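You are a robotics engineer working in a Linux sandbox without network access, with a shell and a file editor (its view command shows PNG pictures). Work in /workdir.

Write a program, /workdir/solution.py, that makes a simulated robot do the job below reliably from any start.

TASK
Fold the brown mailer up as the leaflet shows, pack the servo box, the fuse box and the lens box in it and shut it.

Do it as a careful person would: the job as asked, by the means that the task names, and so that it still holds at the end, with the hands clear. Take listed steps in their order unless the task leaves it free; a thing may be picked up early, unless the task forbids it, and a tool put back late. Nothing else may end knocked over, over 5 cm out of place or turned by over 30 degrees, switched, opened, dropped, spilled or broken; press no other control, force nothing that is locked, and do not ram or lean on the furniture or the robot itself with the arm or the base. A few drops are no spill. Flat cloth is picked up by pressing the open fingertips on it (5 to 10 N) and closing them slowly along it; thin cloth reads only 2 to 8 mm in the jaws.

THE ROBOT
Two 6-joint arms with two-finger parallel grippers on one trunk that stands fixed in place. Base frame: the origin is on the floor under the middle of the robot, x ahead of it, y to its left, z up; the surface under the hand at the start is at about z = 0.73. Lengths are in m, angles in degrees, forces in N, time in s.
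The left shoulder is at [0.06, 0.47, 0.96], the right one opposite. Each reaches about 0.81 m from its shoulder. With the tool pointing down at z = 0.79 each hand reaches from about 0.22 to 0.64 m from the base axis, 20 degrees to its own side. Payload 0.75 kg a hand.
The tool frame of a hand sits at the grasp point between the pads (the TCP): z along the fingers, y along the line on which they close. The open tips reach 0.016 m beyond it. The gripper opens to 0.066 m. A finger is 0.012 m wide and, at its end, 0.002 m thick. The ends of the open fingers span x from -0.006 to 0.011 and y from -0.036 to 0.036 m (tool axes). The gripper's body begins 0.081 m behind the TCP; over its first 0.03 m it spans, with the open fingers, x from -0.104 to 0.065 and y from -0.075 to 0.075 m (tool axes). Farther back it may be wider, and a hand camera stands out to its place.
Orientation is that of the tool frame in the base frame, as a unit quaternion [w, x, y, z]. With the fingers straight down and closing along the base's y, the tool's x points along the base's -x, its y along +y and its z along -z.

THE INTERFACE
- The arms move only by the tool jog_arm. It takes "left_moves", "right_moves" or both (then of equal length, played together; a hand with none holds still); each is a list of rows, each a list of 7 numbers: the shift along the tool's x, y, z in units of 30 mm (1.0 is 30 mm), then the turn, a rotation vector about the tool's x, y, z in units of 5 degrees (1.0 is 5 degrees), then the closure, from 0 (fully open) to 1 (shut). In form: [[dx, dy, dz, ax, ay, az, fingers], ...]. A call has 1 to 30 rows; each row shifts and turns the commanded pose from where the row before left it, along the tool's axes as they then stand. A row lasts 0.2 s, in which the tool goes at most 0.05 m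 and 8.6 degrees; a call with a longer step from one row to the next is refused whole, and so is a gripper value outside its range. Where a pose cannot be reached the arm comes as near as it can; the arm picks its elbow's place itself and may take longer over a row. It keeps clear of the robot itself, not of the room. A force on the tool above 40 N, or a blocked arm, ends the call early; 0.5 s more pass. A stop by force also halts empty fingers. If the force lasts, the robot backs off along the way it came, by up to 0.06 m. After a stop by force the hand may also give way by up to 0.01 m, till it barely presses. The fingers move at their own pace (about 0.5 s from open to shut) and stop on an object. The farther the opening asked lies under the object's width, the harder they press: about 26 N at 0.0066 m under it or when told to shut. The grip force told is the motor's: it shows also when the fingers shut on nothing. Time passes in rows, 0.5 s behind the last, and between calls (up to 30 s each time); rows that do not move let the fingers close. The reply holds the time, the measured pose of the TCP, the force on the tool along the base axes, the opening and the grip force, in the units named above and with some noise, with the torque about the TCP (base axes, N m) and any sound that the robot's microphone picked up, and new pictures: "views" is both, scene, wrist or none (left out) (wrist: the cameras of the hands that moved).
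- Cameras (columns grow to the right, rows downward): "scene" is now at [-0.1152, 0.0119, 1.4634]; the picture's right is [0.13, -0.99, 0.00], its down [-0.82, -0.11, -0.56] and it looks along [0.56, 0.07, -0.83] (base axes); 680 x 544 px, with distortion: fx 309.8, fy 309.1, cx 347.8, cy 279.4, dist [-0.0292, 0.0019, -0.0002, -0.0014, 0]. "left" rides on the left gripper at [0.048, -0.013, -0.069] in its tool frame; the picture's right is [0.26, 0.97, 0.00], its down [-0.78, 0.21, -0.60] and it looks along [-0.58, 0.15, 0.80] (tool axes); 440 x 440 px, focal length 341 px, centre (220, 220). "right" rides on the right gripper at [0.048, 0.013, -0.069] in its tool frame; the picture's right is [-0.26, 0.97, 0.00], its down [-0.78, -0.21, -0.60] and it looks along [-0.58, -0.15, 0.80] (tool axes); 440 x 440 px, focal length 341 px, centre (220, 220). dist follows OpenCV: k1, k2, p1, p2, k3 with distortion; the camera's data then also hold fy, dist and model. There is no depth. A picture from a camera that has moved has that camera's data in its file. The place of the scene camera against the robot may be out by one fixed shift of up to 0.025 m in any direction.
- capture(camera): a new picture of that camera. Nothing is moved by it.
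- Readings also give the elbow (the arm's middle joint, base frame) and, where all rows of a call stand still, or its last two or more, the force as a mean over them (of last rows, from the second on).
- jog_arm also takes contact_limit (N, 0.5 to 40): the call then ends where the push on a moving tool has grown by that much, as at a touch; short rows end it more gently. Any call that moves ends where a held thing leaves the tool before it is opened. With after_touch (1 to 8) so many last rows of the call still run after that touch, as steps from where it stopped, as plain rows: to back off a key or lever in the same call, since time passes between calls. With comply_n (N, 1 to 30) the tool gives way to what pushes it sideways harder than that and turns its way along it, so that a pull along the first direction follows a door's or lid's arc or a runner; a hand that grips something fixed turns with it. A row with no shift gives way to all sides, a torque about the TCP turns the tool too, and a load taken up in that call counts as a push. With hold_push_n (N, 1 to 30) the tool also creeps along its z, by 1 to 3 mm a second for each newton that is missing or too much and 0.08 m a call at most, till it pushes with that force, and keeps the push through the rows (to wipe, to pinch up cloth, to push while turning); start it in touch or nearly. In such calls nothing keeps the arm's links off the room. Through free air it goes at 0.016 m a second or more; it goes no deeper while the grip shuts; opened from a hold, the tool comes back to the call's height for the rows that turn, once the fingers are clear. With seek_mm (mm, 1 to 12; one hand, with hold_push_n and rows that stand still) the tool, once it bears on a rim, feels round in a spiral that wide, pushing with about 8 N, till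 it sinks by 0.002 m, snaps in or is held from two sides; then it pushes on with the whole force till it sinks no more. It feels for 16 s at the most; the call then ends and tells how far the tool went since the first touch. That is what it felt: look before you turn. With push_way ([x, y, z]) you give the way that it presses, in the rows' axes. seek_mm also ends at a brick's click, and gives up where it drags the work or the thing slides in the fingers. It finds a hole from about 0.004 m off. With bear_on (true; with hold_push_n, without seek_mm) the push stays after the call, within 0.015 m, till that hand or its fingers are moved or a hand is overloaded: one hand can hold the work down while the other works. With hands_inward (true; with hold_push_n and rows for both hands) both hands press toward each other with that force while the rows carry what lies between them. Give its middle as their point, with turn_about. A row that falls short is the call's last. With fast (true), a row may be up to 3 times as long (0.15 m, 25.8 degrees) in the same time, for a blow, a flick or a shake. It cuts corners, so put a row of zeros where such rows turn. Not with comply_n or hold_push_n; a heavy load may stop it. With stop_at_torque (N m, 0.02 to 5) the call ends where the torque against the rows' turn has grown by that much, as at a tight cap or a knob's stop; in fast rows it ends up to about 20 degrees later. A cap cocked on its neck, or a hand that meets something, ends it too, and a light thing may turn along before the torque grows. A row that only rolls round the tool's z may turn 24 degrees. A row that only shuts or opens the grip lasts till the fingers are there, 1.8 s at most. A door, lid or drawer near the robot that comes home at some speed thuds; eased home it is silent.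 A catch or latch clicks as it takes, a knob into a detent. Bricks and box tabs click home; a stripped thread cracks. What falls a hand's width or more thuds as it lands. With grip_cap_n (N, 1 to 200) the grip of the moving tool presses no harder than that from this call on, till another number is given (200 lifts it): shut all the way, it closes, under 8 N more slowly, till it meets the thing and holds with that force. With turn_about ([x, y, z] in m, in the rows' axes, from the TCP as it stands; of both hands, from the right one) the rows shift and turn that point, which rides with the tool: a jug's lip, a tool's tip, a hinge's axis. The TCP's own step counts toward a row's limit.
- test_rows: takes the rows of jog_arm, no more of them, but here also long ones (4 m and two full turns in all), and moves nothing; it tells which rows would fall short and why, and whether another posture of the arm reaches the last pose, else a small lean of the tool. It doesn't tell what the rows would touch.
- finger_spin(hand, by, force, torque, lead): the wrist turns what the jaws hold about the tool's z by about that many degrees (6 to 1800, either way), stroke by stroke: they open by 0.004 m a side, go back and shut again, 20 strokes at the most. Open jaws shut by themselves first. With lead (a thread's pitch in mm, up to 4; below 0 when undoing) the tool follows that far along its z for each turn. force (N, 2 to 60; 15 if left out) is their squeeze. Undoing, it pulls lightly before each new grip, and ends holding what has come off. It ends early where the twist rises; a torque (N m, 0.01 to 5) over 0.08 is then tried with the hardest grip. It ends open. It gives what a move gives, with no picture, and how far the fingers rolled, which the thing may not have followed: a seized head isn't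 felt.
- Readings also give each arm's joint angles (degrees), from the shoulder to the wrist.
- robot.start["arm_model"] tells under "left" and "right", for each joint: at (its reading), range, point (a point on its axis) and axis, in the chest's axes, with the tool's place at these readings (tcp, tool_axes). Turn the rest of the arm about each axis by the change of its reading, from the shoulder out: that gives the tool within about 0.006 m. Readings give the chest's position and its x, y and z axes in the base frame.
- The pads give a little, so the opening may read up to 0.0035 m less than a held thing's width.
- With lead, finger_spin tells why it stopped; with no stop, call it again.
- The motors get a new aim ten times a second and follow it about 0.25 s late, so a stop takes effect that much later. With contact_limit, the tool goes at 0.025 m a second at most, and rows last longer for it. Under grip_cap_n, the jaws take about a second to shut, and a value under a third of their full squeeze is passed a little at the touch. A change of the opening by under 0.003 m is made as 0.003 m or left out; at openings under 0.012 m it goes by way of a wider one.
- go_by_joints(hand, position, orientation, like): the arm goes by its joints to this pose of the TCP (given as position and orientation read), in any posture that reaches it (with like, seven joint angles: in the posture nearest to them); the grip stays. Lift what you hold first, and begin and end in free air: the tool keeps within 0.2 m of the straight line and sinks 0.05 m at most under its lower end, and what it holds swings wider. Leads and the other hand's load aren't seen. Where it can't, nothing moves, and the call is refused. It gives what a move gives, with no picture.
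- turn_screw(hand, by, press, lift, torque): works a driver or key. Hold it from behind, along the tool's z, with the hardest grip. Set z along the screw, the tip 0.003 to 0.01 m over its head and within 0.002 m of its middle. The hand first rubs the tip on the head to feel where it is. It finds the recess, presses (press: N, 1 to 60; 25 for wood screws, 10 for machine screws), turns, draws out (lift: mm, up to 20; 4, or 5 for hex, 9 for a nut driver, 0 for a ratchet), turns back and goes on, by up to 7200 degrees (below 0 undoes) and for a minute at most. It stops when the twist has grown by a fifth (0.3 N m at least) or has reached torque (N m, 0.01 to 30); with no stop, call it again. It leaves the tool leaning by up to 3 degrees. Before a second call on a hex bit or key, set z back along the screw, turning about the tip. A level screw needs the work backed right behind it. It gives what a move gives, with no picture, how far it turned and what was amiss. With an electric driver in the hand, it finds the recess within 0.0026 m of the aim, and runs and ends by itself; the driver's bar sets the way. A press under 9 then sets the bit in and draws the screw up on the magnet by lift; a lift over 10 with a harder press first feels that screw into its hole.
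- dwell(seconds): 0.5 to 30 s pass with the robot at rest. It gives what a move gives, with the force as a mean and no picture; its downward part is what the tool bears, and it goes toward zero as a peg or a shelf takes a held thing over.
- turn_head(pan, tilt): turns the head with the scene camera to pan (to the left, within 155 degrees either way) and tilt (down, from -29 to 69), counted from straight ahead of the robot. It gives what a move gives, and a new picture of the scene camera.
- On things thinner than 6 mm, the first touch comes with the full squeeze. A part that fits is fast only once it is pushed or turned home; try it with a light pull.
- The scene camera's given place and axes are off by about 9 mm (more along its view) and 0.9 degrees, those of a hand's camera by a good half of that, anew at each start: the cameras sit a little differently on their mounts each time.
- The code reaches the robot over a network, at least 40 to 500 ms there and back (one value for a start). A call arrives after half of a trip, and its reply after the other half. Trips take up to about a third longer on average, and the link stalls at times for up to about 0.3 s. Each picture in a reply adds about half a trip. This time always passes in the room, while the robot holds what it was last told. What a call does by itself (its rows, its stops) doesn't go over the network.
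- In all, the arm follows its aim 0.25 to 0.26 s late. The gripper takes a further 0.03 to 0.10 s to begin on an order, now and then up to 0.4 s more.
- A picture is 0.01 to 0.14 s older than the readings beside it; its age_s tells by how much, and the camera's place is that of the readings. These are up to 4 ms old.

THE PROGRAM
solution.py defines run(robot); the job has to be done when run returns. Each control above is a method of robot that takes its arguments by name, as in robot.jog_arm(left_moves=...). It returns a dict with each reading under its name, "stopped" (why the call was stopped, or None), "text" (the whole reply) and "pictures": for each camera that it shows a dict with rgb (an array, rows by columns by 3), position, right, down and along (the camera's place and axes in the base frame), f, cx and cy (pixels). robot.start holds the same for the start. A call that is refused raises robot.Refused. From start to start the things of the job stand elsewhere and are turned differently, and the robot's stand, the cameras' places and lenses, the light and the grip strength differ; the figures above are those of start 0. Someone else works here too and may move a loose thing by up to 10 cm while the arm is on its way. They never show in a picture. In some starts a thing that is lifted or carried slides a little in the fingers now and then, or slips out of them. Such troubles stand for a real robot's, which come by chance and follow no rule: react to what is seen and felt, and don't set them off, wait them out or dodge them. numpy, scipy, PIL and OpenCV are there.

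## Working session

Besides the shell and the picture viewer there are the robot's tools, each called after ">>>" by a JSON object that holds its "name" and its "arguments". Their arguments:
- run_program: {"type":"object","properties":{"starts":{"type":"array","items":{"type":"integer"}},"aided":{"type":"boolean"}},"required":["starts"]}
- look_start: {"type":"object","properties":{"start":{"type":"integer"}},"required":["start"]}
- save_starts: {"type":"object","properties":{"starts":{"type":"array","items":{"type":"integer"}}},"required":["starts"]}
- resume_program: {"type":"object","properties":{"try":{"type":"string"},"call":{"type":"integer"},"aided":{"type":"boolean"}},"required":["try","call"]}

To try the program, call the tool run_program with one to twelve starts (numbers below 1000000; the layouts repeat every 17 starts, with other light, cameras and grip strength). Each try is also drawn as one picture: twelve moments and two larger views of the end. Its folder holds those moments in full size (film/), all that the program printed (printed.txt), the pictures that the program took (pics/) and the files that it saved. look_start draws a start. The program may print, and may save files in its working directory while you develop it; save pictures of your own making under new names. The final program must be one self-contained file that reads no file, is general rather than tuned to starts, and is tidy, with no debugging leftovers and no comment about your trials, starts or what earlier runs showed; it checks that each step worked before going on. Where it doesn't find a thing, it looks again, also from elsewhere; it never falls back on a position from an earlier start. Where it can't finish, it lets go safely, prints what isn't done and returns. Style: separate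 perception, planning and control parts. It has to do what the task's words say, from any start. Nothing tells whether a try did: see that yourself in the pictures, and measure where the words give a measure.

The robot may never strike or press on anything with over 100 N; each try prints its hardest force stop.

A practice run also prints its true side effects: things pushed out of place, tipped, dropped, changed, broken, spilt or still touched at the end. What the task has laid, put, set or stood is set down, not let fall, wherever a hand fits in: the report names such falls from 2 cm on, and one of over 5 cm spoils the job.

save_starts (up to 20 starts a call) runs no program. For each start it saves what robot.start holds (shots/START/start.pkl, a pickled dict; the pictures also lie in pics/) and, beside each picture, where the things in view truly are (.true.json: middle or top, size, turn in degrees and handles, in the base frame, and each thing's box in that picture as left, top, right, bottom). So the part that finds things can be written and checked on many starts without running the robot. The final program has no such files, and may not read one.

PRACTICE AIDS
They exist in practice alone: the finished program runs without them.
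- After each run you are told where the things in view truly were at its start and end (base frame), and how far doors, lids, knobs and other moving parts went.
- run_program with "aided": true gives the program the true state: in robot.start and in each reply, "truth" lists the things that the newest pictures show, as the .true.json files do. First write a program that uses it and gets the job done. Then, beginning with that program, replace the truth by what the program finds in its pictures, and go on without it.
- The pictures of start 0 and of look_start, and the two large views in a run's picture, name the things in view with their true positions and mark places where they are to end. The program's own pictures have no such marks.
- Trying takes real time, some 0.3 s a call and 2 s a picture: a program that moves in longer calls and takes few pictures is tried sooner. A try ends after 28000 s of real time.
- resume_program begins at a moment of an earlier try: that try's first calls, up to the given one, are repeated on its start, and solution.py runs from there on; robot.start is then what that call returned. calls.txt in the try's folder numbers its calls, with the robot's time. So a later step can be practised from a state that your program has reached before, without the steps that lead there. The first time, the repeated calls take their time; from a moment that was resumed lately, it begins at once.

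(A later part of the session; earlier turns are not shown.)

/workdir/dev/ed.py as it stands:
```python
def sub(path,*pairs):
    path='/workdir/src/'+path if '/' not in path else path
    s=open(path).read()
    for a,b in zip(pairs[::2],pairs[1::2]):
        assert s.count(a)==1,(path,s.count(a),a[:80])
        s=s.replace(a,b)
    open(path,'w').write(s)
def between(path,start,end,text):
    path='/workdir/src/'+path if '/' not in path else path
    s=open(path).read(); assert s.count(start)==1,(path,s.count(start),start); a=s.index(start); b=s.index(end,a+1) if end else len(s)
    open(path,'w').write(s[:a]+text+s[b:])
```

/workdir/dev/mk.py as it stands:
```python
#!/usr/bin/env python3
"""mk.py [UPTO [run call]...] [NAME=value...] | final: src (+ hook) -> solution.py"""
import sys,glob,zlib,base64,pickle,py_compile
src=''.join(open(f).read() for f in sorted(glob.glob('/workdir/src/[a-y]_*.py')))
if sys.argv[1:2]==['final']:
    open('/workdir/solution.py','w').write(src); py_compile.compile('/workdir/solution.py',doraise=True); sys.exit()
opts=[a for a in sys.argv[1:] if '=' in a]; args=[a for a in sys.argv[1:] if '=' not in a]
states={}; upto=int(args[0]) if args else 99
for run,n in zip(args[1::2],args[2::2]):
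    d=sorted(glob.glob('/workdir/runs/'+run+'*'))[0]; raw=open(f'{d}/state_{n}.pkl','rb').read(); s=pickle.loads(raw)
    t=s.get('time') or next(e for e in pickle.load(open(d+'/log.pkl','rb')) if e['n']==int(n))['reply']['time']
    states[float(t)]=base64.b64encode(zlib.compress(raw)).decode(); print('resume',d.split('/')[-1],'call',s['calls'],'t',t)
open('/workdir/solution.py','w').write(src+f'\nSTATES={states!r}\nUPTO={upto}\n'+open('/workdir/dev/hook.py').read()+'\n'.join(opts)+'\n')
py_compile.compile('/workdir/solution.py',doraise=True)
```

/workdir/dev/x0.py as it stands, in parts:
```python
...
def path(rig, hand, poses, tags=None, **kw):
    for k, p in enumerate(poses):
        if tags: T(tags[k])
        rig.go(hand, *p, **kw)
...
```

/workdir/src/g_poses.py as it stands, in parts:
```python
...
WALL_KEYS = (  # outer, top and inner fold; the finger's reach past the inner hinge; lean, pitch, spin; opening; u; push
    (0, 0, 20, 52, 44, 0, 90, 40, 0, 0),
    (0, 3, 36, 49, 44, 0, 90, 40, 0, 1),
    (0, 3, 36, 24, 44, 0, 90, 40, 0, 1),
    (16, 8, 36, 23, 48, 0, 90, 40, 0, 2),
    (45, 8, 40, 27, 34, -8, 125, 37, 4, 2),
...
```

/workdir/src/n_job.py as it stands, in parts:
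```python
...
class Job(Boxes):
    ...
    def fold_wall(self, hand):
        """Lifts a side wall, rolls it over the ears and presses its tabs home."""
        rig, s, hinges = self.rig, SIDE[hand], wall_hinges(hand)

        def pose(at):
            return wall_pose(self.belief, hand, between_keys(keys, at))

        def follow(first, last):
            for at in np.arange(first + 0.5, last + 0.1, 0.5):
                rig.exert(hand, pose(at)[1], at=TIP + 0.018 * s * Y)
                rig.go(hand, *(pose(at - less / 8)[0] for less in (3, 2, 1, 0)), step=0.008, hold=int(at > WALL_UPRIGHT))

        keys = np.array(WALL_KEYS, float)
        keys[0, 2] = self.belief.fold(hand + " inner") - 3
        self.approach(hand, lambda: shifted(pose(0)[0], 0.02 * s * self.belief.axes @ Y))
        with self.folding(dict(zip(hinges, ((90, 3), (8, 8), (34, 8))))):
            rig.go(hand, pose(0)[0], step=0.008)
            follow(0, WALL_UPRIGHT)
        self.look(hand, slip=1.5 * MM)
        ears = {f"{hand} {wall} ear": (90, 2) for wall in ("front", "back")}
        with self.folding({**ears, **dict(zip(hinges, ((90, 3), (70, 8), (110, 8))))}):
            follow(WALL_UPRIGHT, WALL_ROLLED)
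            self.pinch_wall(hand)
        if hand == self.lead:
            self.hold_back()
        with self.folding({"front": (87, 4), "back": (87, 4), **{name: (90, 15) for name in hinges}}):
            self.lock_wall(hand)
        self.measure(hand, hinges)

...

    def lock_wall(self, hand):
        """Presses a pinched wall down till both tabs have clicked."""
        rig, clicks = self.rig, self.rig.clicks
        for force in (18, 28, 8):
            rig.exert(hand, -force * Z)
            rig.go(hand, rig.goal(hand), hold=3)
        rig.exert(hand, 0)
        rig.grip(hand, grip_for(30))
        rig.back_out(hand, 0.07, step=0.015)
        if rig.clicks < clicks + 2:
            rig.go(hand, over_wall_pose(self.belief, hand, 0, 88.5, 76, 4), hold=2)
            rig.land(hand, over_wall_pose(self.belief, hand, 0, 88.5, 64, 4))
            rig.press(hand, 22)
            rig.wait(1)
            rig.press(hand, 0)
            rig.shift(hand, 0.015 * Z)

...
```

```bash
cd /workdir && python3 - <<'E'
import sys; sys.path.insert(0,'dev')
from ed import *
sub('n_job.py', '''            self.lock_wall(hand)
''', '''            self.lock_wall(hand, clicks + 2)
''', '''        keys = np.array(WALL_KEYS, float)
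''', '''        keys, clicks = np.array(WALL_KEYS, float), rig.clicks
''', '''    def lock_wall(self, hand):
        """Presses a pinched wall down till both tabs have clicked."""
        rig, clicks = self.rig, self.rig.clicks
''', '''    def lock_wall(self, hand, clicks):
        """Presses a pinched wall down; if its tabs do not bring the count of clicks to `clicks`, also from the top."""
        rig = self.rig
''', "if rig.clicks < clicks + 2:", "if rig.clicks < clicks:")
E
python3 dev/mk.py 99 CHEAT=True
```

```text
(no output)
```

>>> {"name": "run_program", "arguments": {"starts": [4,7,8,11], "aided": true}}

```text
start 4: the program ran to its end; ended at 612 s after 305 calls; force stops 0; side effects: mailer right roll is still touched; picture: runs/083_start4/film.png
truly, at the start (base frame, m): brown mailer middle [0.306, 0.06, 0.731], turned -89.0 degrees; servo box middle [0.438, -0.231, 0.739], turned -18.0 degrees; brown mailer inside top [0.31, 0.06, 0.733], turned -89.0 degrees; fuse box middle [0.296, 0.344, 0.739], turned -11.0 degrees; lens box middle [0.403, 0.298, 0.739], turned 87.0 degrees; brown mailer right outer wall middle [0.307, -0.063, 0.731], turned to -0.0 degrees (shut 90.0, open 0.0); brown mailer right wall top middle [0.307, -0.096, 0.731], turned to 0.0 degrees (shut 90.0, open 0.0); brown mailer right back ear middle [0.392, -0.054, 0.731], turned to 0.0 degrees (shut 90.0, open 0.0); brown mailer right inner wall middle [0.308, -0.129, 0.731], turned to 0.0 degrees (shut 90.0, open 0.0); brown mailer left back ear middle [0.39, 0.175, 0.731], turned to 0.0 degrees (shut 90.0, open 0.0); brown mailer right front ear middle [0.222, -0.056, 0.731], turned to -0.0 degrees (shut 90.0, open 0.0); brown mailer left inner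 wall middle [0.304, 0.248, 0.731], turned to 0.0 degrees (shut 90.0, open 0.0); brown mailer left wall top middle [0.305, 0.215, 0.731], turned to 0.0 degrees (shut 90.0, open 0.0); brown mailer right lid wing middle [0.478, -0.043, 0.731], turned to 0.0 degrees (shut 90.0, open 0.0); brown mailer back wall middle [0.392, 0.06, 0.731], turned to -0.0 degrees (shut 90.0, open 0.0); brown mailer left outer wall middle [0.305, 0.183, 0.731], turned to -0.0 degrees (shut 90.0, open 0.0)
truly, at the end (base frame, m): brown mailer middle [0.375, -0.001, 0.732], turned -90.0 degrees; servo box middle [0.474, -0.231, 0.739], turned -90.0 degrees; brown mailer inside top [0.379, -0.001, 0.733], turned -90.0 degrees; fuse box middle [0.296, 0.344, 0.739], turned -11.0 degrees; lens box middle [0.403, 0.298, 0.739], turned 87.0 degrees; brown mailer right wall top middle [0.375, -0.157, 0.731], turned to -1.5 degrees (shut 90.0, open 0.0); brown mailer right inner wall middle [0.375, -0.188, 0.74], turned to 18.6 degrees (shut 90.0, open 0.0); brown mailer right outer wall middle [0.375, -0.124, 0.732], turned to -0.0 degrees (shut 90.0, open 0.0); brown mailer right back ear middle [0.439, -0.116, 0.759], turned to -1.1 degrees (shut 90.0, open 0.0); brown mailer right front ear middle [0.304, -0.116, 0.755], turned to 1.0 degrees (shut 90.0, open 0.0); brown mailer right lid wing middle [0.459, -0.105, 0.843], turned to 0.1 degrees (shut 90.0, open 0.0); brown mailer left front ear middle [0.304, 0.114, 0.755], turned to 0.2 degrees (shut 90.0, open 0.0); brown mailer back wall middle [0.439, -0.001, 0.76], turned to 75.9 degrees (shut 90.0, open 0.0); brown mailer front wall middle [0.303, -0.001, 0.756], turned to 57.0 degrees (shut 90.0, open 0.0); brown mailer left outer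 wall middle [0.375, 0.122, 0.732], turned to 0.6 degrees (shut 90.0, open 0.0); brown mailer left wall top middle [0.375, 0.155, 0.732], turned to 0.4 degrees (shut 90.0, open 0.0)
truly, parts that move: brown mailer right outer wall turns from 90 (shut) to 0 (open) degrees: -0 at the start, -5.9 to 2 on the way, -0 at the end; brown mailer right wall top turns from 90 (shut) to 0 (open) degrees: 0 at the start, -3.8 to 5.3 on the way, -1.5 at the end; brown mailer right back ear turns from 90 (shut) to 0 (open) degrees: 0 at the start, -4.4 to 0.8 on the way, -1.1 at the end; brown mailer right inner wall turns from 90 (shut) to 0 (open) degrees: 0 at the start, 0 to 52 on the way, 18.6 at the end; brown mailer left back ear turns from 90 (shut) to 0 (open) degrees: 0 at the start, -1.2 to 0.3 on the way, -1.1 at the end; brown mailer right front ear turns from 90 (shut) to 0 (open) degrees: -0 at the start, -0 to 1.6 on the way, 1 at the end; brown mailer left inner wall turns from 90 (shut) to 0 (open) degrees: 0 at the start, 0 to 48.5 on the way, 20.6 at the end; brown mailer left wall top turns from 90 (shut) to 0 (open) degrees: 0 at the start, -3.9 to 2.7 on the way, 0.4 at the end
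STOPPED in raise the front wall: fold the front part

start 7: the program ran to its end; ended at 822 s after 377 calls; force stops 0; side effects: mailer left roll is still touched; picture: runs/083_start7/film.png
truly, at the start (base frame, m): brown mailer middle [0.347, -0.014, 0.731], turned -53.0 degrees; servo box middle [0.503, -0.252, 0.739], turned 179.0 degrees; brown mailer inside top [0.35, -0.012, 0.733], turned -53.0 degrees; fuse box middle [0.31, 0.279, 0.739], turned 149.0 degrees; lens box middle [0.314, 0.212, 0.739], turned -167.0 degrees; brown mailer left back ear middle [0.346, 0.129, 0.731], turned to 0.0 degrees (shut 90.0, open 0.0); brown mailer left wall top middle [0.254, 0.111, 0.731], turned to 0.0 degrees (shut 90.0, open 0.0); brown mailer left outer wall middle [0.273, 0.085, 0.731], turned to -0.0 degrees (shut 90.0, open 0.0); brown mailer left inner wall middle [0.234, 0.137, 0.731], turned to 0.0 degrees (shut 90.0, open 0.0); brown mailer left lid wing middle [0.422, 0.172, 0.731], turned to 0.0 degrees (shut 90.0, open 0.0); brown mailer front wall middle [0.278, -0.065, 0.731], turned to 0.0 degrees (shut 90.0, open 0.0); brown mailer back wall middle [0.416, 0.038, 0.731], turned to -0.0 degrees (shut 90.0, open 0.0); measuring glass middle [0.405, 0.33, 0.763], turned -70.0 degrees; brown mailer left front ear middle [0.21, 0.027, 0.731], turned to -0.0 degrees (shut 90.0, open 0.0); brown mailer lid middle [0.483, 0.088, 0.731], turned to -0.0 degrees (shut 90.0, open 0.0); brown mailer right front ear middle [0.348, -0.157, 0.731], turned to -0.0 degrees (shut 90.0, open 0.0)
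truly, at the end (base frame, m): brown mailer middle [0.373, -0.07, 0.732], turned -91.0 degrees; brown mailer inside top [0.377, -0.07, 0.733], turned -91.0 degrees; fuse box middle [0.31, 0.279, 0.739], turned 149.0 degrees; lens box middle [0.314, 0.212, 0.739], turned -167.0 degrees; brown mailer left wall top middle [0.375, 0.086, 0.731], turned to -0.8 degrees (shut 90.0, open 0.0); brown mailer left inner wall middle [0.375, 0.116, 0.743], turned to 25.4 degrees (shut 90.0, open 0.0); brown mailer left outer wall middle [0.375, 0.053, 0.731], turned to -0.0 degrees (shut 90.0, open 0.0); brown mailer left back ear middle [0.439, 0.044, 0.759], turned to -1.1 degrees (shut 90.0, open 0.0); brown mailer left front ear middle [0.304, 0.046, 0.756], turned to 1.0 degrees (shut 90.0, open 0.0); brown mailer left lid wing middle [0.461, 0.033, 0.842], turned to 0.3 degrees (shut 90.0, open 0.0); brown mailer right front ear middle [0.301, -0.184, 0.756], turned to 0.2 degrees (shut 90.0, open 0.0); brown mailer back wall middle [0.438, -0.07, 0.76], turned to 74.4 degrees (shut 90.0, open 0.0); brown mailer front wall middle [0.302, -0.069, 0.757], turned to 59.0 degrees (shut 90.0, open 0.0); brown mailer right outer wall middle [0.372, -0.193, 0.732], turned to 0.4 degrees (shut 90.0, open 0.0); brown mailer lid middle [0.46, -0.071, 0.841], turned to 0.8 degrees (shut 90.0, open 0.0); brown mailer right wall top middle [0.372, -0.226, 0.732], turned to 0.4 degrees (shut 90.0, open 0.0)
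truly, parts that move: brown mailer left back ear turns from 90 (shut) to 0 (open) degrees: 0 at the start, -4.9 to 1 on the way, -1.1 at the end; brown mailer left wall top turns from 90 (shut) to 0 (open) degrees: 0 at the start, -4.6 to 5.1 on the way, -0.8 at the end; brown mailer left outer wall turns from 90 (shut) to 0 (open) degrees: -0 at the start, -5.4 to 2.3 on the way, -0 at the end; brown mailer left inner wall turns from 90 (shut) to 0 (open) degrees: 0 at the start, 0 to 65.9 on the way, 25.4 at the end; brown mailer left lid wing turns from 90 (shut) to 0 (open) degrees: 0 at the start, 0 to 0.4 on the way, 0.3 at the end; brown mailer front wall turns from 90 (shut) to 0 (open) degrees: 0 at the start, 0 to 108.4 on the way, 59 at the end; brown mailer back wall turns from 90 (shut) to 0 (open) degrees: -0 at the start, -0.2 to 86 on the way, 74.4 at the end; brown mailer left front ear turns from 90 (shut) to 0 (open) degrees: -0 at the start, -0 to 2 on the way, 1 at the end
STOPPED in raise the front wall: fold the front part

start 8: the program ran to its end; ended at 607 s after 302 calls; force stops 0; side effects: none; picture: runs/083_start8/film.png
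truly, at the start (base frame, m): brown mailer middle [0.274, 0.084, 0.731], turned -102.0 degrees; servo box middle [0.353, -0.118, 0.739], turned 12.0 degrees; brown mailer inside top [0.278, 0.083, 0.733], turned -102.0 degrees; fuse box middle [0.417, 0.324, 0.739], turned -114.0 degrees; lens box middle [0.312, 0.39, 0.739], turned 62.0 degrees; brown mailer right outer wall middle [0.25, -0.037, 0.731], turned to -0.0 degrees (shut 90.0, open 0.0); brown mailer right back ear middle [0.334, -0.046, 0.731], turned to 0.0 degrees (shut 90.0, open 0.0); brown mailer back wall middle [0.359, 0.066, 0.731], turned to -0.0 degrees (shut 90.0, open 0.0); brown mailer right wall top middle [0.243, -0.069, 0.731], turned to 0.0 degrees (shut 90.0, open 0.0); brown mailer right inner wall middle [0.236, -0.101, 0.731], turned to 0.0 degrees (shut 90.0, open 0.0); brown mailer right lid wing middle [0.421, -0.053, 0.731], turned to 0.0 degrees (shut 90.0, open 0.0); brown mailer lid middle [0.441, 0.049, 0.731], turned to -0.0 degrees (shut 90.0, open 0.0); brown mailer left outer wall middle [0.299, 0.204, 0.731], turned to -0.0 degrees (shut 90.0, open 0.0); brown mailer left back ear middle [0.381, 0.179, 0.731], turned to 0.0 degrees (shut 90.0, open 0.0); measuring glass middle [0.305, 0.48, 0.763], turned -70.0 degrees; brown mailer left front ear middle [0.215, 0.213, 0.731], turned to -0.0 degrees (shut 90.0, open 0.0)
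truly, at the end (base frame, m): brown mailer middle [0.246, -0.012, 0.732], turned -90.0 degrees; servo box middle [0.487, -0.193, 0.739], turned -180.0 degrees; brown mailer inside top [0.25, -0.012, 0.733], turned -90.0 degrees; fuse box middle [0.417, 0.324, 0.739], turned -114.0 degrees; lens box middle [0.312, 0.39, 0.739], turned 62.0 degrees; measuring glass middle [0.305, 0.48, 0.763], turned -70.0 degrees; glass cradle middle [0.41, 0.485, 0.742], turned -90.0 degrees; brown mailer right inner wall middle [0.246, -0.198, 0.743], turned to 23.5 degrees (shut 90.0, open 0.0); brown mailer right lid wing middle [0.326, -0.115, 0.844], turned to 0.5 degrees (shut 90.0, open 0.0); brown mailer left inner wall middle [0.245, 0.172, 0.747], turned to 31.3 degrees (shut 90.0, open 0.0); brown mailer right wall top middle [0.246, -0.168, 0.732], turned to -0.7 degrees (shut 90.0, open 0.0); brown mailer left lid wing middle [0.324, 0.092, 0.844], turned to 2.7 degrees (shut 90.0, open 0.0); brown mailer right back ear middle [0.309, -0.126, 0.759], turned to -0.5 degrees (shut 90.0, open 0.0); brown mailer left wall top middle [0.245, 0.144, 0.732], turned to -0.0 degrees (shut 90.0, open 0.0); swing arm middle [0.259, 0.662, 0.741], turned -96.0 degrees; brown mailer right outer wall middle [0.246, -0.135, 0.732], turned to 0.1 degrees (shut 90.0, open 0.0)
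truly, parts that move: brown mailer right outer wall turns from 90 (shut) to 0 (open) degrees: -0 at the start, -4.6 to 2 on the way, 0.1 at the end; brown mailer right back ear turns from 90 (shut) to 0 (open) degrees: 0 at the start, -0.5 to 0.8 on the way, -0.5 at the end; brown mailer back wall turns from 90 (shut) to 0 (open) degrees: -0 at the start, -0.2 to 84.6 on the way, 77.4 at the end; brown mailer right wall top turns from 90 (shut) to 0 (open) degrees: 0 at the start, -1.7 to 3.4 on the way, -0.7 at the end; brown mailer right inner wall turns from 90 (shut) to 0 (open) degrees: 0 at the start, 0 to 58.6 on the way, 23.5 at the end; brown mailer right lid wing turns from 90 (shut) to 0 (open) degrees: 0 at the start, 0 to 0.5 on the way, 0.5 at the end; brown mailer lid turns from 90 (shut) to 0 (open) degrees: -0 at the start, -0.1 to 12 on the way, 1.3 at the end; brown mailer left outer wall turns from 90 (shut) to 0 (open) degrees: -0 at the start, -1.9 to 0.1 on the way, 0.1 at the end
STOPPED in raise the front wall: fold the front part

start 11: the program ran to its end; ended at 820 s after 367 calls; force stops 0; side effects: mailer right roll is still touched; picture: runs/083_start11/film.png
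truly, at the start (base frame, m): brown mailer middle [0.3, 0.184, 0.731], turned -114.0 degrees; servo box middle [0.326, -0.127, 0.739], turned -19.0 degrees; brown mailer inside top [0.303, 0.182, 0.733], turned -114.0 degrees; fuse box middle [0.284, 0.432, 0.739], turned -134.0 degrees; lens box middle [0.463, 0.411, 0.739], turned 69.0 degrees; brown mailer right outer wall middle [0.249, 0.072, 0.731], turned to -0.0 degrees (shut 90.0, open 0.0); brown mailer right wall top middle [0.236, 0.042, 0.731], turned to 0.0 degrees (shut 90.0, open 0.0); brown mailer right back ear middle [0.33, 0.045, 0.731], turned to 0.0 degrees (shut 90.0, open 0.0); brown mailer right inner wall middle [0.222, 0.012, 0.731], turned to 0.0 degrees (shut 90.0, open 0.0); measuring glass middle [0.355, 0.53, 0.763], turned -70.0 degrees; brown mailer right lid wing middle [0.413, 0.019, 0.731], turned to 0.0 degrees (shut 90.0, open 0.0); brown mailer back wall middle [0.378, 0.149, 0.731], turned to -0.0 degrees (shut 90.0, open 0.0); brown mailer front wall middle [0.222, 0.219, 0.731], turned to 0.0 degrees (shut 90.0, open 0.0); brown mailer left inner wall middle [0.377, 0.356, 0.731], turned to 0.0 degrees (shut 90.0, open 0.0); brown mailer lid middle [0.455, 0.114, 0.731], turned to -0.0 degrees (shut 90.0, open 0.0); glass cradle middle [0.46, 0.535, 0.742], turned -90.0 degrees
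truly, at the end (base frame, m): brown mailer middle [0.374, 0.066, 0.732], turned -90.0 degrees; servo box middle [0.485, -0.145, 0.739], turned 180.0 degrees; brown mailer inside top [0.378, 0.066, 0.733], turned -90.0 degrees; fuse box middle [0.284, 0.432, 0.739], turned -134.0 degrees; lens box middle [0.463, 0.411, 0.739], turned 69.0 degrees; brown mailer right wall top middle [0.374, -0.09, 0.731], turned to -1.1 degrees (shut 90.0, open 0.0); brown mailer right inner wall middle [0.374, -0.121, 0.74], turned to 19.1 degrees (shut 90.0, open 0.0); brown mailer right outer wall middle [0.374, -0.057, 0.732], turned to -0.0 degrees (shut 90.0, open 0.0); brown mailer right back ear middle [0.438, -0.049, 0.759], turned to -1.0 degrees (shut 90.0, open 0.0); brown mailer right front ear middle [0.293, -0.049, 0.746], turned to 0.6 degrees (shut 90.0, open 0.0); brown mailer right lid wing middle [0.459, -0.038, 0.843], turned to 0.7 degrees (shut 90.0, open 0.0); brown mailer left front ear middle [0.293, 0.181, 0.746], turned to 0.5 degrees (shut 90.0, open 0.0); brown mailer back wall middle [0.438, 0.066, 0.76], turned to 74.9 degrees (shut 90.0, open 0.0); brown mailer front wall middle [0.292, 0.066, 0.747], turned to 31.4 degrees (shut 90.0, open 0.0); brown mailer left outer wall middle [0.374, 0.189, 0.732], turned to 0.3 degrees (shut 90.0, open 0.0); brown mailer lid middle [0.459, 0.066, 0.842], turned to 0.8 degrees (shut 90.0, open 0.0)
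truly, parts that move: brown mailer right outer wall turns from 90 (shut) to 0 (open) degrees: -0 at the start, -6.2 to 1.2 on the way, -0 at the end; brown mailer right wall top turns from 90 (shut) to 0 (open) degrees: 0 at the start, -4.8 to 2.3 on the way, -1.1 at the end; brown mailer right back ear turns from 90 (shut) to 0 (open) degrees: 0 at the start, -3.8 to 0.8 on the way, -1 at the end; brown mailer right inner wall turns from 90 (shut) to 0 (open) degrees: 0 at the start, 0 to 52.1 on the way, 19.1 at the end; brown mailer right lid wing turns from 90 (shut) to 0 (open) degrees: 0 at the start, 0 to 0.9 on the way, 0.7 at the end; brown mailer back wall turns from 90 (shut) to 0 (open) degrees: -0 at the start, -0.1 to 85.9 on the way, 74.9 at the end; brown mailer front wall turns from 90 (shut) to 0 (open) degrees: 0 at the start, 0 to 63.7 on the way, 31.4 at the end; brown mailer left inner wall turns from 90 (shut) to 0 (open) degrees: 0 at the start, 0 to 49.5 on the way, 21.5 at the end
STOPPED in raise the front wall: fold the front part
```

```bash
cd /workdir; for s in 4 7 8 11; do W=170 dev/S 083_start$s | sed -n '1p;/raise the back/,$p'; done; dev/L 083_start4 255 305 150
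```

```text
--- 083_start4
== 151 t=288 STEP raise the back wall M278,1,-1 li=21 ri=23
== 151 t=288 fold the back part M278,1,-1 li=21 ri=23
== 151 t=288 fold the left wing part M278,1,-1 li=21 ri=23
== 198 t=381 fold the back part M268,1,0 b=38 lw=3 li=21 ri=17
== 210 t=439 STEP raise the front wall M269,1,0 b=80 lw=3 ri=17
== 215 t=458 move the boxes out of the way M269,0,0 b=80 ri=18
== 227 t=482 fold the front part M269,0,0 b=80 ri=18
== 227 t=482 tow the mailer M269,0,0 b=80 ri=18
== 283 t=571 fold the front part M375,-1,0 f=19 b=76 ri=19
== 305 t=612 fold the front part M375,-1,0 f=57 b=76 ri=19
RESULT STOPPED in raise the front wall: fold the front part t=612 cpu=83 M375,-1,0 f=57 b=76 ri=19
--- 083_start7
== 236 t=487 STEP raise the back wall M290,-94,3 ri=22
== 236 t=487 fold the back part M290,-94,3 ri=22
== 236 t=487 fold the right wing part M290,-94,3 ri=22
== 282 t=594 fold the back part M279,-93,1 b=38 li=23 rw=3 ri=22
== 294 t=659 STEP raise the front wall M282,-92,2 b=80 li=23 rw=3
== 299 t=675 fold the front part M282,-91,2 b=80 li=24 rw=3 ri=21
== 299 t=675 tow the mailer M282,-91,2 b=80 li=24 rw=3 ri=21
== 355 t=774 fold the front part M375,-69,0 f=20 b=75 li=25
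== 377 t=821 fold the front part M373,-70,-1 f=59 b=74 li=25
RESULT STOPPED in raise the front wall: fold the front part t=821 cpu=97 M373,-70,-1 f=59 b=74 li=25
--- 083_start8
== 196 t=396 STEP raise the back wall M262,-4,-2 li=32 ri=27
== 196 t=396 fold the back part M262,-4,-2 li=32 ri=27
== 196 t=396 fold the left wing part M262,-4,-2 li=32 ri=27
== 240 t=485 fold the back part M246,-12,0 b=37 lw=3 li=32 ri=24
== 252 t=544 STEP raise the front wall M246,-12,0 b=78 lw=3 ri=24
== 256 t=554 fold the front part M246,-12,0 b=78 ri=24
== 256 t=554 tow the mailer M246,-12,0 b=78 ri=24
While trying to tow the mailer: the hands cannot reach the mailer to tow it.
== 267 t=573 tow the mailer M246,-12,0 b=77 lw=3 li=31 ri=24
While trying to tow the mailer: the hands cannot reach the mailer to tow it.
== 272 t=578 tow the mailer M246,-12,0 b=77 lw=3 li=31 ri=24
While trying to tow the mailer: the hands cannot reach the mailer to tow it.
While trying to fold the front part: could not tow the mailer.
== 282 t=587 fold the front part M246,-12,0 b=77 lw=3 li=31 ri=24
== 282 t=587 tow the mailer M246,-12,0 b=77 lw=3 li=31 ri=24
While trying to tow the mailer: the hands cannot reach the mailer to tow it.
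== 287 t=593 tow the mailer M246,-12,0 b=77 lw=3 li=31 ri=24
While trying to tow the mailer: the hands cannot reach the mailer to tow it.
== 292 t=598 tow the mailer M246,-12,0 b=77 lw=3 li=31 ri=24
While trying to tow the mailer: the hands cannot reach the mailer to tow it.
While trying to fold the front part: could not tow the mailer.
== 302 t=607 fold the front part M246,-12,0 b=77 lw=3 li=31 ri=24
RESULT STOPPED in raise the front wall: fold the front part t=607 cpu=76 M246,-12,0 b=77 lw=3 li=31 ri=24
--- 083_start11
== 225 t=490 STEP raise the back wall M288,92,-2 li=22
== 225 t=490 fold the back part M288,92,-2 li=22
== 225 t=490 fold the left wing part M288,92,-2 li=22
== 271 t=592 fold the back part M276,87,0 b=38 lw=3 rt=-4 ri=14
== 283 t=653 STEP raise the front wall M276,87,0 b=80 lw=3 rt=-5 ri=12
== 287 t=665 fold the front part M276,87,0 b=80 rt=-5 ri=12
== 287 t=665 tow the mailer M276,87,0 b=80 rt=-5 ri=12
== 345 t=775 fold the front part M373,66,0 f=4 b=75 ri=19
== 367 t=819 fold the front part M374,66,0 f=31 b=75 ri=19
RESULT STOPPED in raise the front wall: fold the front part t=819 cpu=90 M374,66,0 f=31 b=75 ri=19
#255 LOOK anchor/bear_on/approach right 1.0s dP4.4,-0.6,-0.1 
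#256 anchor/bear_on/approach r:-1,-154,14 e-1,-1,1 F-3,-3,3 w66.0/0 | M375,0,0 b=76 lw=3 li=21 ri=18
#257 anchor/bear_on/land r:-0,-153,5 e-1,-1,0 F-4,-3,3 w66.0/0 | M375,0,0 b=76 lw=3 li=21 ri=18
#258 anchor/bear_on/press r:-1,-154,4 e-2,-2,-1 F2,2,8 w66.0/0 | M374,0,0 b=76 lw=3 li=21 ri=18
#259 anchor/bear_on/press r:-1,-154,3 e-2,-2,-2 F3,2,20 w66.0/0 | M374,0,0 b=76 lw=3 li=21 ri=18
#260 lift/keep_in_place/anchor r:-1,-154,3 e-2,-2,-1 F-5,-0,19 w66.0/0 | M374,0,0 b=76 lw=3 li=21 ri=18
#261 nip/approach/travel l:-55,44,78 e35,54,-9 F-3,6,2 w66.0/0 | M374,0,0 b=76 ri=18
#262 nip/approach/travel l:-90,-9,86 e-1,0,-0 F-3,7,1 w66.0/0 | M374,0,0 b=76 ri=18
#264 LOOK lift/nip/approach left 1.4s dP4.6,-0.7,0.2 ri=15~1(18)! 
#265 lift/nip/approach l:-88,-33,12 e-2,2,-0 F-3,7,3 w66.0/0 | M374,0,0 b=76 ri=18
#266 lift/nip/land l:-87,-36,4 e-2,0,0 F-4,6,4 w66.0/0 | M374,0,0 b=76 ri=18
#267 lift/nip/press l:-87,-36,4 e-2,1,-0 F4,-5,9 w65.8/0 | M374,0,0 b=76 ri=18
#268 lift/nip/press l:-87,-35,4 e-2,1,-0 F4,-9,16 w66.0/0 | M374,0,0 b=76 ri=18
#269 lift/nip l:-86,-33,4 e-3,2,-0 F6,-12,11 w60.8/3 | M374,0,0 b=76 ri=18
#270 lift/nip/grip l:-87,-31,4 e-4,4,-0 F4,-9,14 w58.0/5 | M374,0,0 b=76 ri=18
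   near l:l=-0 l:t=-1
#271 lift/nip l:-73,-31,16 e3,4,-10 F-2,1,17 w38.2/0 | M374,0,0 f=4 b=76 ri=18
#272 lift/nip l:-65,-26,6 e6,8,-6 F8,-10,3 w7.0/0 | M374,0,0 f=4 b=76 ri=18
#273 lift/nip l:-90,-33,4 e-4,2,-0 F4,-6,-0 w66.0/0 | M375,-1,0 f=5 b=76 ri=18
#274 lift/nip/press l:-90,-32,4 e-4,3,-0 F1,-1,13 w66.0/0 | M375,-1,0 f=5 b=76 ri=18
#275 lift/nip/press l:-90,-30,3 e-4,4,-1 F1,-2,21 w66.0/0 | M375,-1,0 f=5 b=76 ri=18
#276 lift/nip/grip l:-87,-28,3 e-0,7,-1 F4,-2,23 w57.6/7 | M375,-1,0 f=5 b=76 ri=18
   near l:l=-1 l:t=-0
#277 lift/nip l:-78,-28,22 e-3,7,-4 F-10,15,27 w56.8/11 | M375,-1,0 f=45 b=76 ri=18
#278 lift/nip l:-85,-29,14 e-4,6,-1 F3,-2,11 w56.2/4 | M375,-1,0 f=25 b=76 ri=18
#279 lift/nip l:-90,-32,4 e-3,3,-0 F3,-4,1 w65.8/0 | M375,-1,0 f=19 b=76 ri=19
#280 lift/retire l:-88,-8,79 e0,1,0 F3,-8,-3 w66.0/0 | M375,-1,0 f=19 b=76 lw=3 ri=19
#281 lift/measure/travel l:-122,106,145 e-0,1,1 F4,-8,-0 w66.0/0 | M375,-1,0 f=19 b=76 li=21 ri=19
#283 LOOK lift/measure left 4.1s dP5.0,1.3,-0.1 ri=15~1(19)! 
== 283 t=571 fold the front part M375,-1,0 f=19 b=76 ri=19
#284 nip/approach/travel l:-89,-10,87 e-0,0,0 F-4,7,2 w66.0/0 | M375,-1,0 f=19 b=76 ri=19
#286 LOOK lift/nip/approach left 1.0s dP4.9,0.8,-0.2 ri=16~1(19)! 
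#287 lift/nip/approach l:-87,-33,12 e-1,2,0 F-3,6,4 w66.0/0 | M375,-1,0 f=19 b=76 ri=19
#288 lift/nip/land l:-86,-36,4 e-1,1,0 F-3,6,3 w66.0/0 | M375,-1,0 f=19 b=76 ri=19
#289 lift/nip/press l:-87,-35,4 e-2,2,-0 F3,-4,9 w65.6/0 | M375,-1,0 f=19 b=76 ri=19
#290 lift/nip/press l:-88,-35,4 e-2,2,-0 F4,-7,16 w66.0/0 | M375,-1,0 f=19 b=76 ri=19
#291 lift/nip l:-86,-33,4 e-3,2,-0 F6,-13,11 w60.8/3 | M375,-1,0 f=19 b=76 ri=19
#292 lift/nip/grip l:-85,-30,4 e-2,5,-0 F4,-7,15 w52.2/6 | M375,-1,0 f=22 b=76 ri=19
   near l:l=-1 l:t=-1
#293 lift/nip l:-76,-29,21 e-3,6,-3 F-11,17,27 w50.4/11 | M375,-1,0 f=64 b=76 ri=19
#294 lift/nip l:-82,-29,13 e-5,5,-1 F3,-2,9 w50.4/6 | M375,-1,0 f=43 b=76 ri=19
#295 lift/nip l:-89,-32,4 e-3,3,-0 F3,-5,0 w66.0/0 | M375,-1,0 f=31 b=76 ri=19
#296 lift/nip/press l:-89,-32,4 e-3,3,-0 F-0,1,15 w66.0/0 | M375,-1,0 f=31 b=76 ri=19
#297 lift/nip/press l:-89,-32,4 e-3,3,-0 F2,-4,17 w66.0/0 | M375,-1,0 f=31 b=76 ri=19
#298 lift/nip/grip l:-82,-29,4 e4,5,-0 F5,-3,18 w47.8/5 | M375,-1,0 f=30 b=76 ri=19
   near l:l=-1 l:t=-0
#299 lift/nip l:-63,-29,11 e9,6,-12 F5,-4,13 w19.6/3 | M375,-1,0 f=106 b=76 ri=19
   near l:t=2
#300 lift/nip l:-58,-29,6 e5,6,-4 F9,-10,4 w3.2/8 | M375,-1,0 f=102 b=76 ri=19
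#301 lift/nip l:-85,-32,4 e1,3,-0 F5,-6,-1 w65.6/0 | M375,-1,0 f=57 b=76 ri=19
#302 lift/retire l:-88,-9,79 e1,1,0 F4,-6,-3 w65.6/0 | M375,-1,0 f=57 b=76 lw=3 ri=19
#303 lift/measure/travel l:-122,105,144 e-0,1,-0 F4,-7,-1 w65.6/0 | M375,-1,0 f=57 b=76 li=21 ri=19
#305 LOOK lift/measure left 3.3s dP4.7,0.3,-0.1 
== 305 t=612 fold the front part M375,-1,0 f=57 b=76 ri=19
RESULT STOPPED in raise the front wall: fold the front part t=612 cpu=83 M375,-1,0 f=57 b=76 ri=19
```

```bash
cd /workdir && cat dev/fitlib.py | head -40; cat src/a_geom.py | sed -n '1,165p' | grep -n "FINGER\b" -A14 | sed -n '1,50p'
```

```text
import sys; sys.path.insert(0,'/workdir/dev')
from lib import *
TRUE_NAME = {'front': 'front wall', 'back': 'back wall', 'lid': 'lid', 'tuck': 'tuck flap'}
for _s in SIDE:
    TRUE_NAME.update({_s + ' front ear': _s + ' front ear', _s + ' back ear': _s + ' back ear', _s + ' wing': _s + ' lid wing',
                      _s + ' outer': _s + ' outer wall', _s + ' top': _s + ' wall top', _s + ' inner': _s + ' inner wall'})
def short(n): return ''.join(w[0] for w in n.split())
def captures(r):
    d=sorted(glob.glob(f'/workdir/runs/{r}*'))[0]; E=[e for e in pickle.load(open(d+'/log.pkl','rb')) if e['name'] in('capture','turn_head')]
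    files=sorted((f for f in glob.glob(d+'/pics/*.png') if not f.split('/')[-1].startswith('000_')),key=lambda f:int(f.split('/')[-1].split('_')[0]))
    files=files[-len(E)-(r[:3]=='078'):]
    for e,f in zip(E,files): e['file']=f; assert f.endswith(list(e['reply']['pictures'])[0]+'.png'),(f,e['n'])
    return {e['n']:e for e in E}
def view_of(e):
    c=list(e['reply']['pictures'])[0]; e['reply']['pictures'][c]['rgb']=cv2.imread(e['file'])[:,:,::-1]; return View(c,e['reply'])
def belief_of(e):
    b=Belief(); b.x=e['x'].copy(); b.cov=e['cov'].copy()
    if b.spread(FOOT['left'])[0]<1e-4: b.jitter=1.6*b.jitter
    return b
def true_belief(e):
    b=Belief(); b.x=e['x'].copy(); b.cov=e['cov'].copy(); T=e['truth']
    for n,t in TRUE_NAME.items():
        if t in T: b.reset(FOLD[n],np.radians(T[t]['now']),1e-4)
    m=T['brown mailer']; b.reset(POSE,vec(*m['centre'][:2],np.radians(m['yaw']+90)),1e-4); return b
def overlay(b,v,scale=1.5,crop=None):
    e=visible_edges(b,v); im=cv2.resize(v.rgb,None,fx=scale,fy=scale,interpolation=cv2.INTER_CUBIC)
    m=cv2.resize(robot_mask(b,v),None,fx=scale,fy=scale)>0; im[m]=im[m]*0.7+vec(0,0,40)
    for p,o in zip(e.pixels,e.outline):
        a,c=((p[[0,-1]]+0.5)*scale-0.5)*16
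        cv2.line(im,tuple(a.astype(int)),tuple(c.astype(int)),(255,0,0) if o else (0,255,0),1,cv2.LINE_AA,4)
    if v.name=='scene':
        c=(b.camera(v).project(b.point(30,0,60))*scale).astype(int); h=330; im=np.pad(im,((h,h),(h,h),(0,0)))[c[1]:c[1]+2*h,c[0]:c[0]+2*h]
    return im
def save(ims,cols=3,path='/tmp/m.png'):
    ims=list(ims)+[np.zeros_like(ims[0])]*(-len(ims)%cols)
    cv2.imwrite(path,np.vstack([np.hstack(ims[i:i+cols]) for i in range(0,len(ims),cols)])[:,:,::-1])
def true_pose(T):
    m=T['brown mailer']; src=[vec(0,0)]; dst=[vec(*m['centre'][:2])]
    piv={'front wall':(-56.5,0),'back wall':(56.5,0),'left outer wall':(0,93),'right outer wall':(0,-93)}
    if abs(T.get('back wall',{}).get('now',0))<1: piv.update({'left inner wall':(0,159),'right inner wall':(0,-159),'left wall top':(0,152.3),'right wall top':(0,-152.3),'lid':(115.8,0),'tuck flap':(225.5,0)})
138:FINGER = np.vstack([box_corners((x0, y0, z), (x1, y1, z))[::2] for z, x0, x1, y0, y1 in (
139-    (17, -4, 7.5, 0, 1.5), (-33, -19, 23, 5, 25), (-52, -26, 32, 7, 28), (-72, -17, 20, 8, 28))])
140-HAND_BODY = [box_corners((-20, -75, -95), (22, 75, -71)), box_corners((-42, -22, -130), (32, 22, -92)),
141-             box_corners((-36, -36, -215), (36, 36, -130)), box_corners((-104, -24, -134), (-42, 24, -92)),
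142-             box_corners((43, -25, -89), (65, 25, -68))]
143:FINGER_POINTS = surface_points(FINGER, 3 * MM)
144-BODY_POINTS = np.vstack([surface_points(part, 8 * MM) for part in HAND_BODY])
145-
146-
147-def both_fingers(points, opening):
148-    return [(points + Y * opening / 2) * (1, s, 1) for s in (1, -1)]
149-
150-
151-Pose = namedtuple("Pose", "position axes grip")
152-
153-
154-def grip_for(millimetres):
155-    """The closure that leaves the jaws this far open."""
156-    return float(np.clip(1 - millimetres * MM / FULL_OPENING, 0, 1))
157-
```

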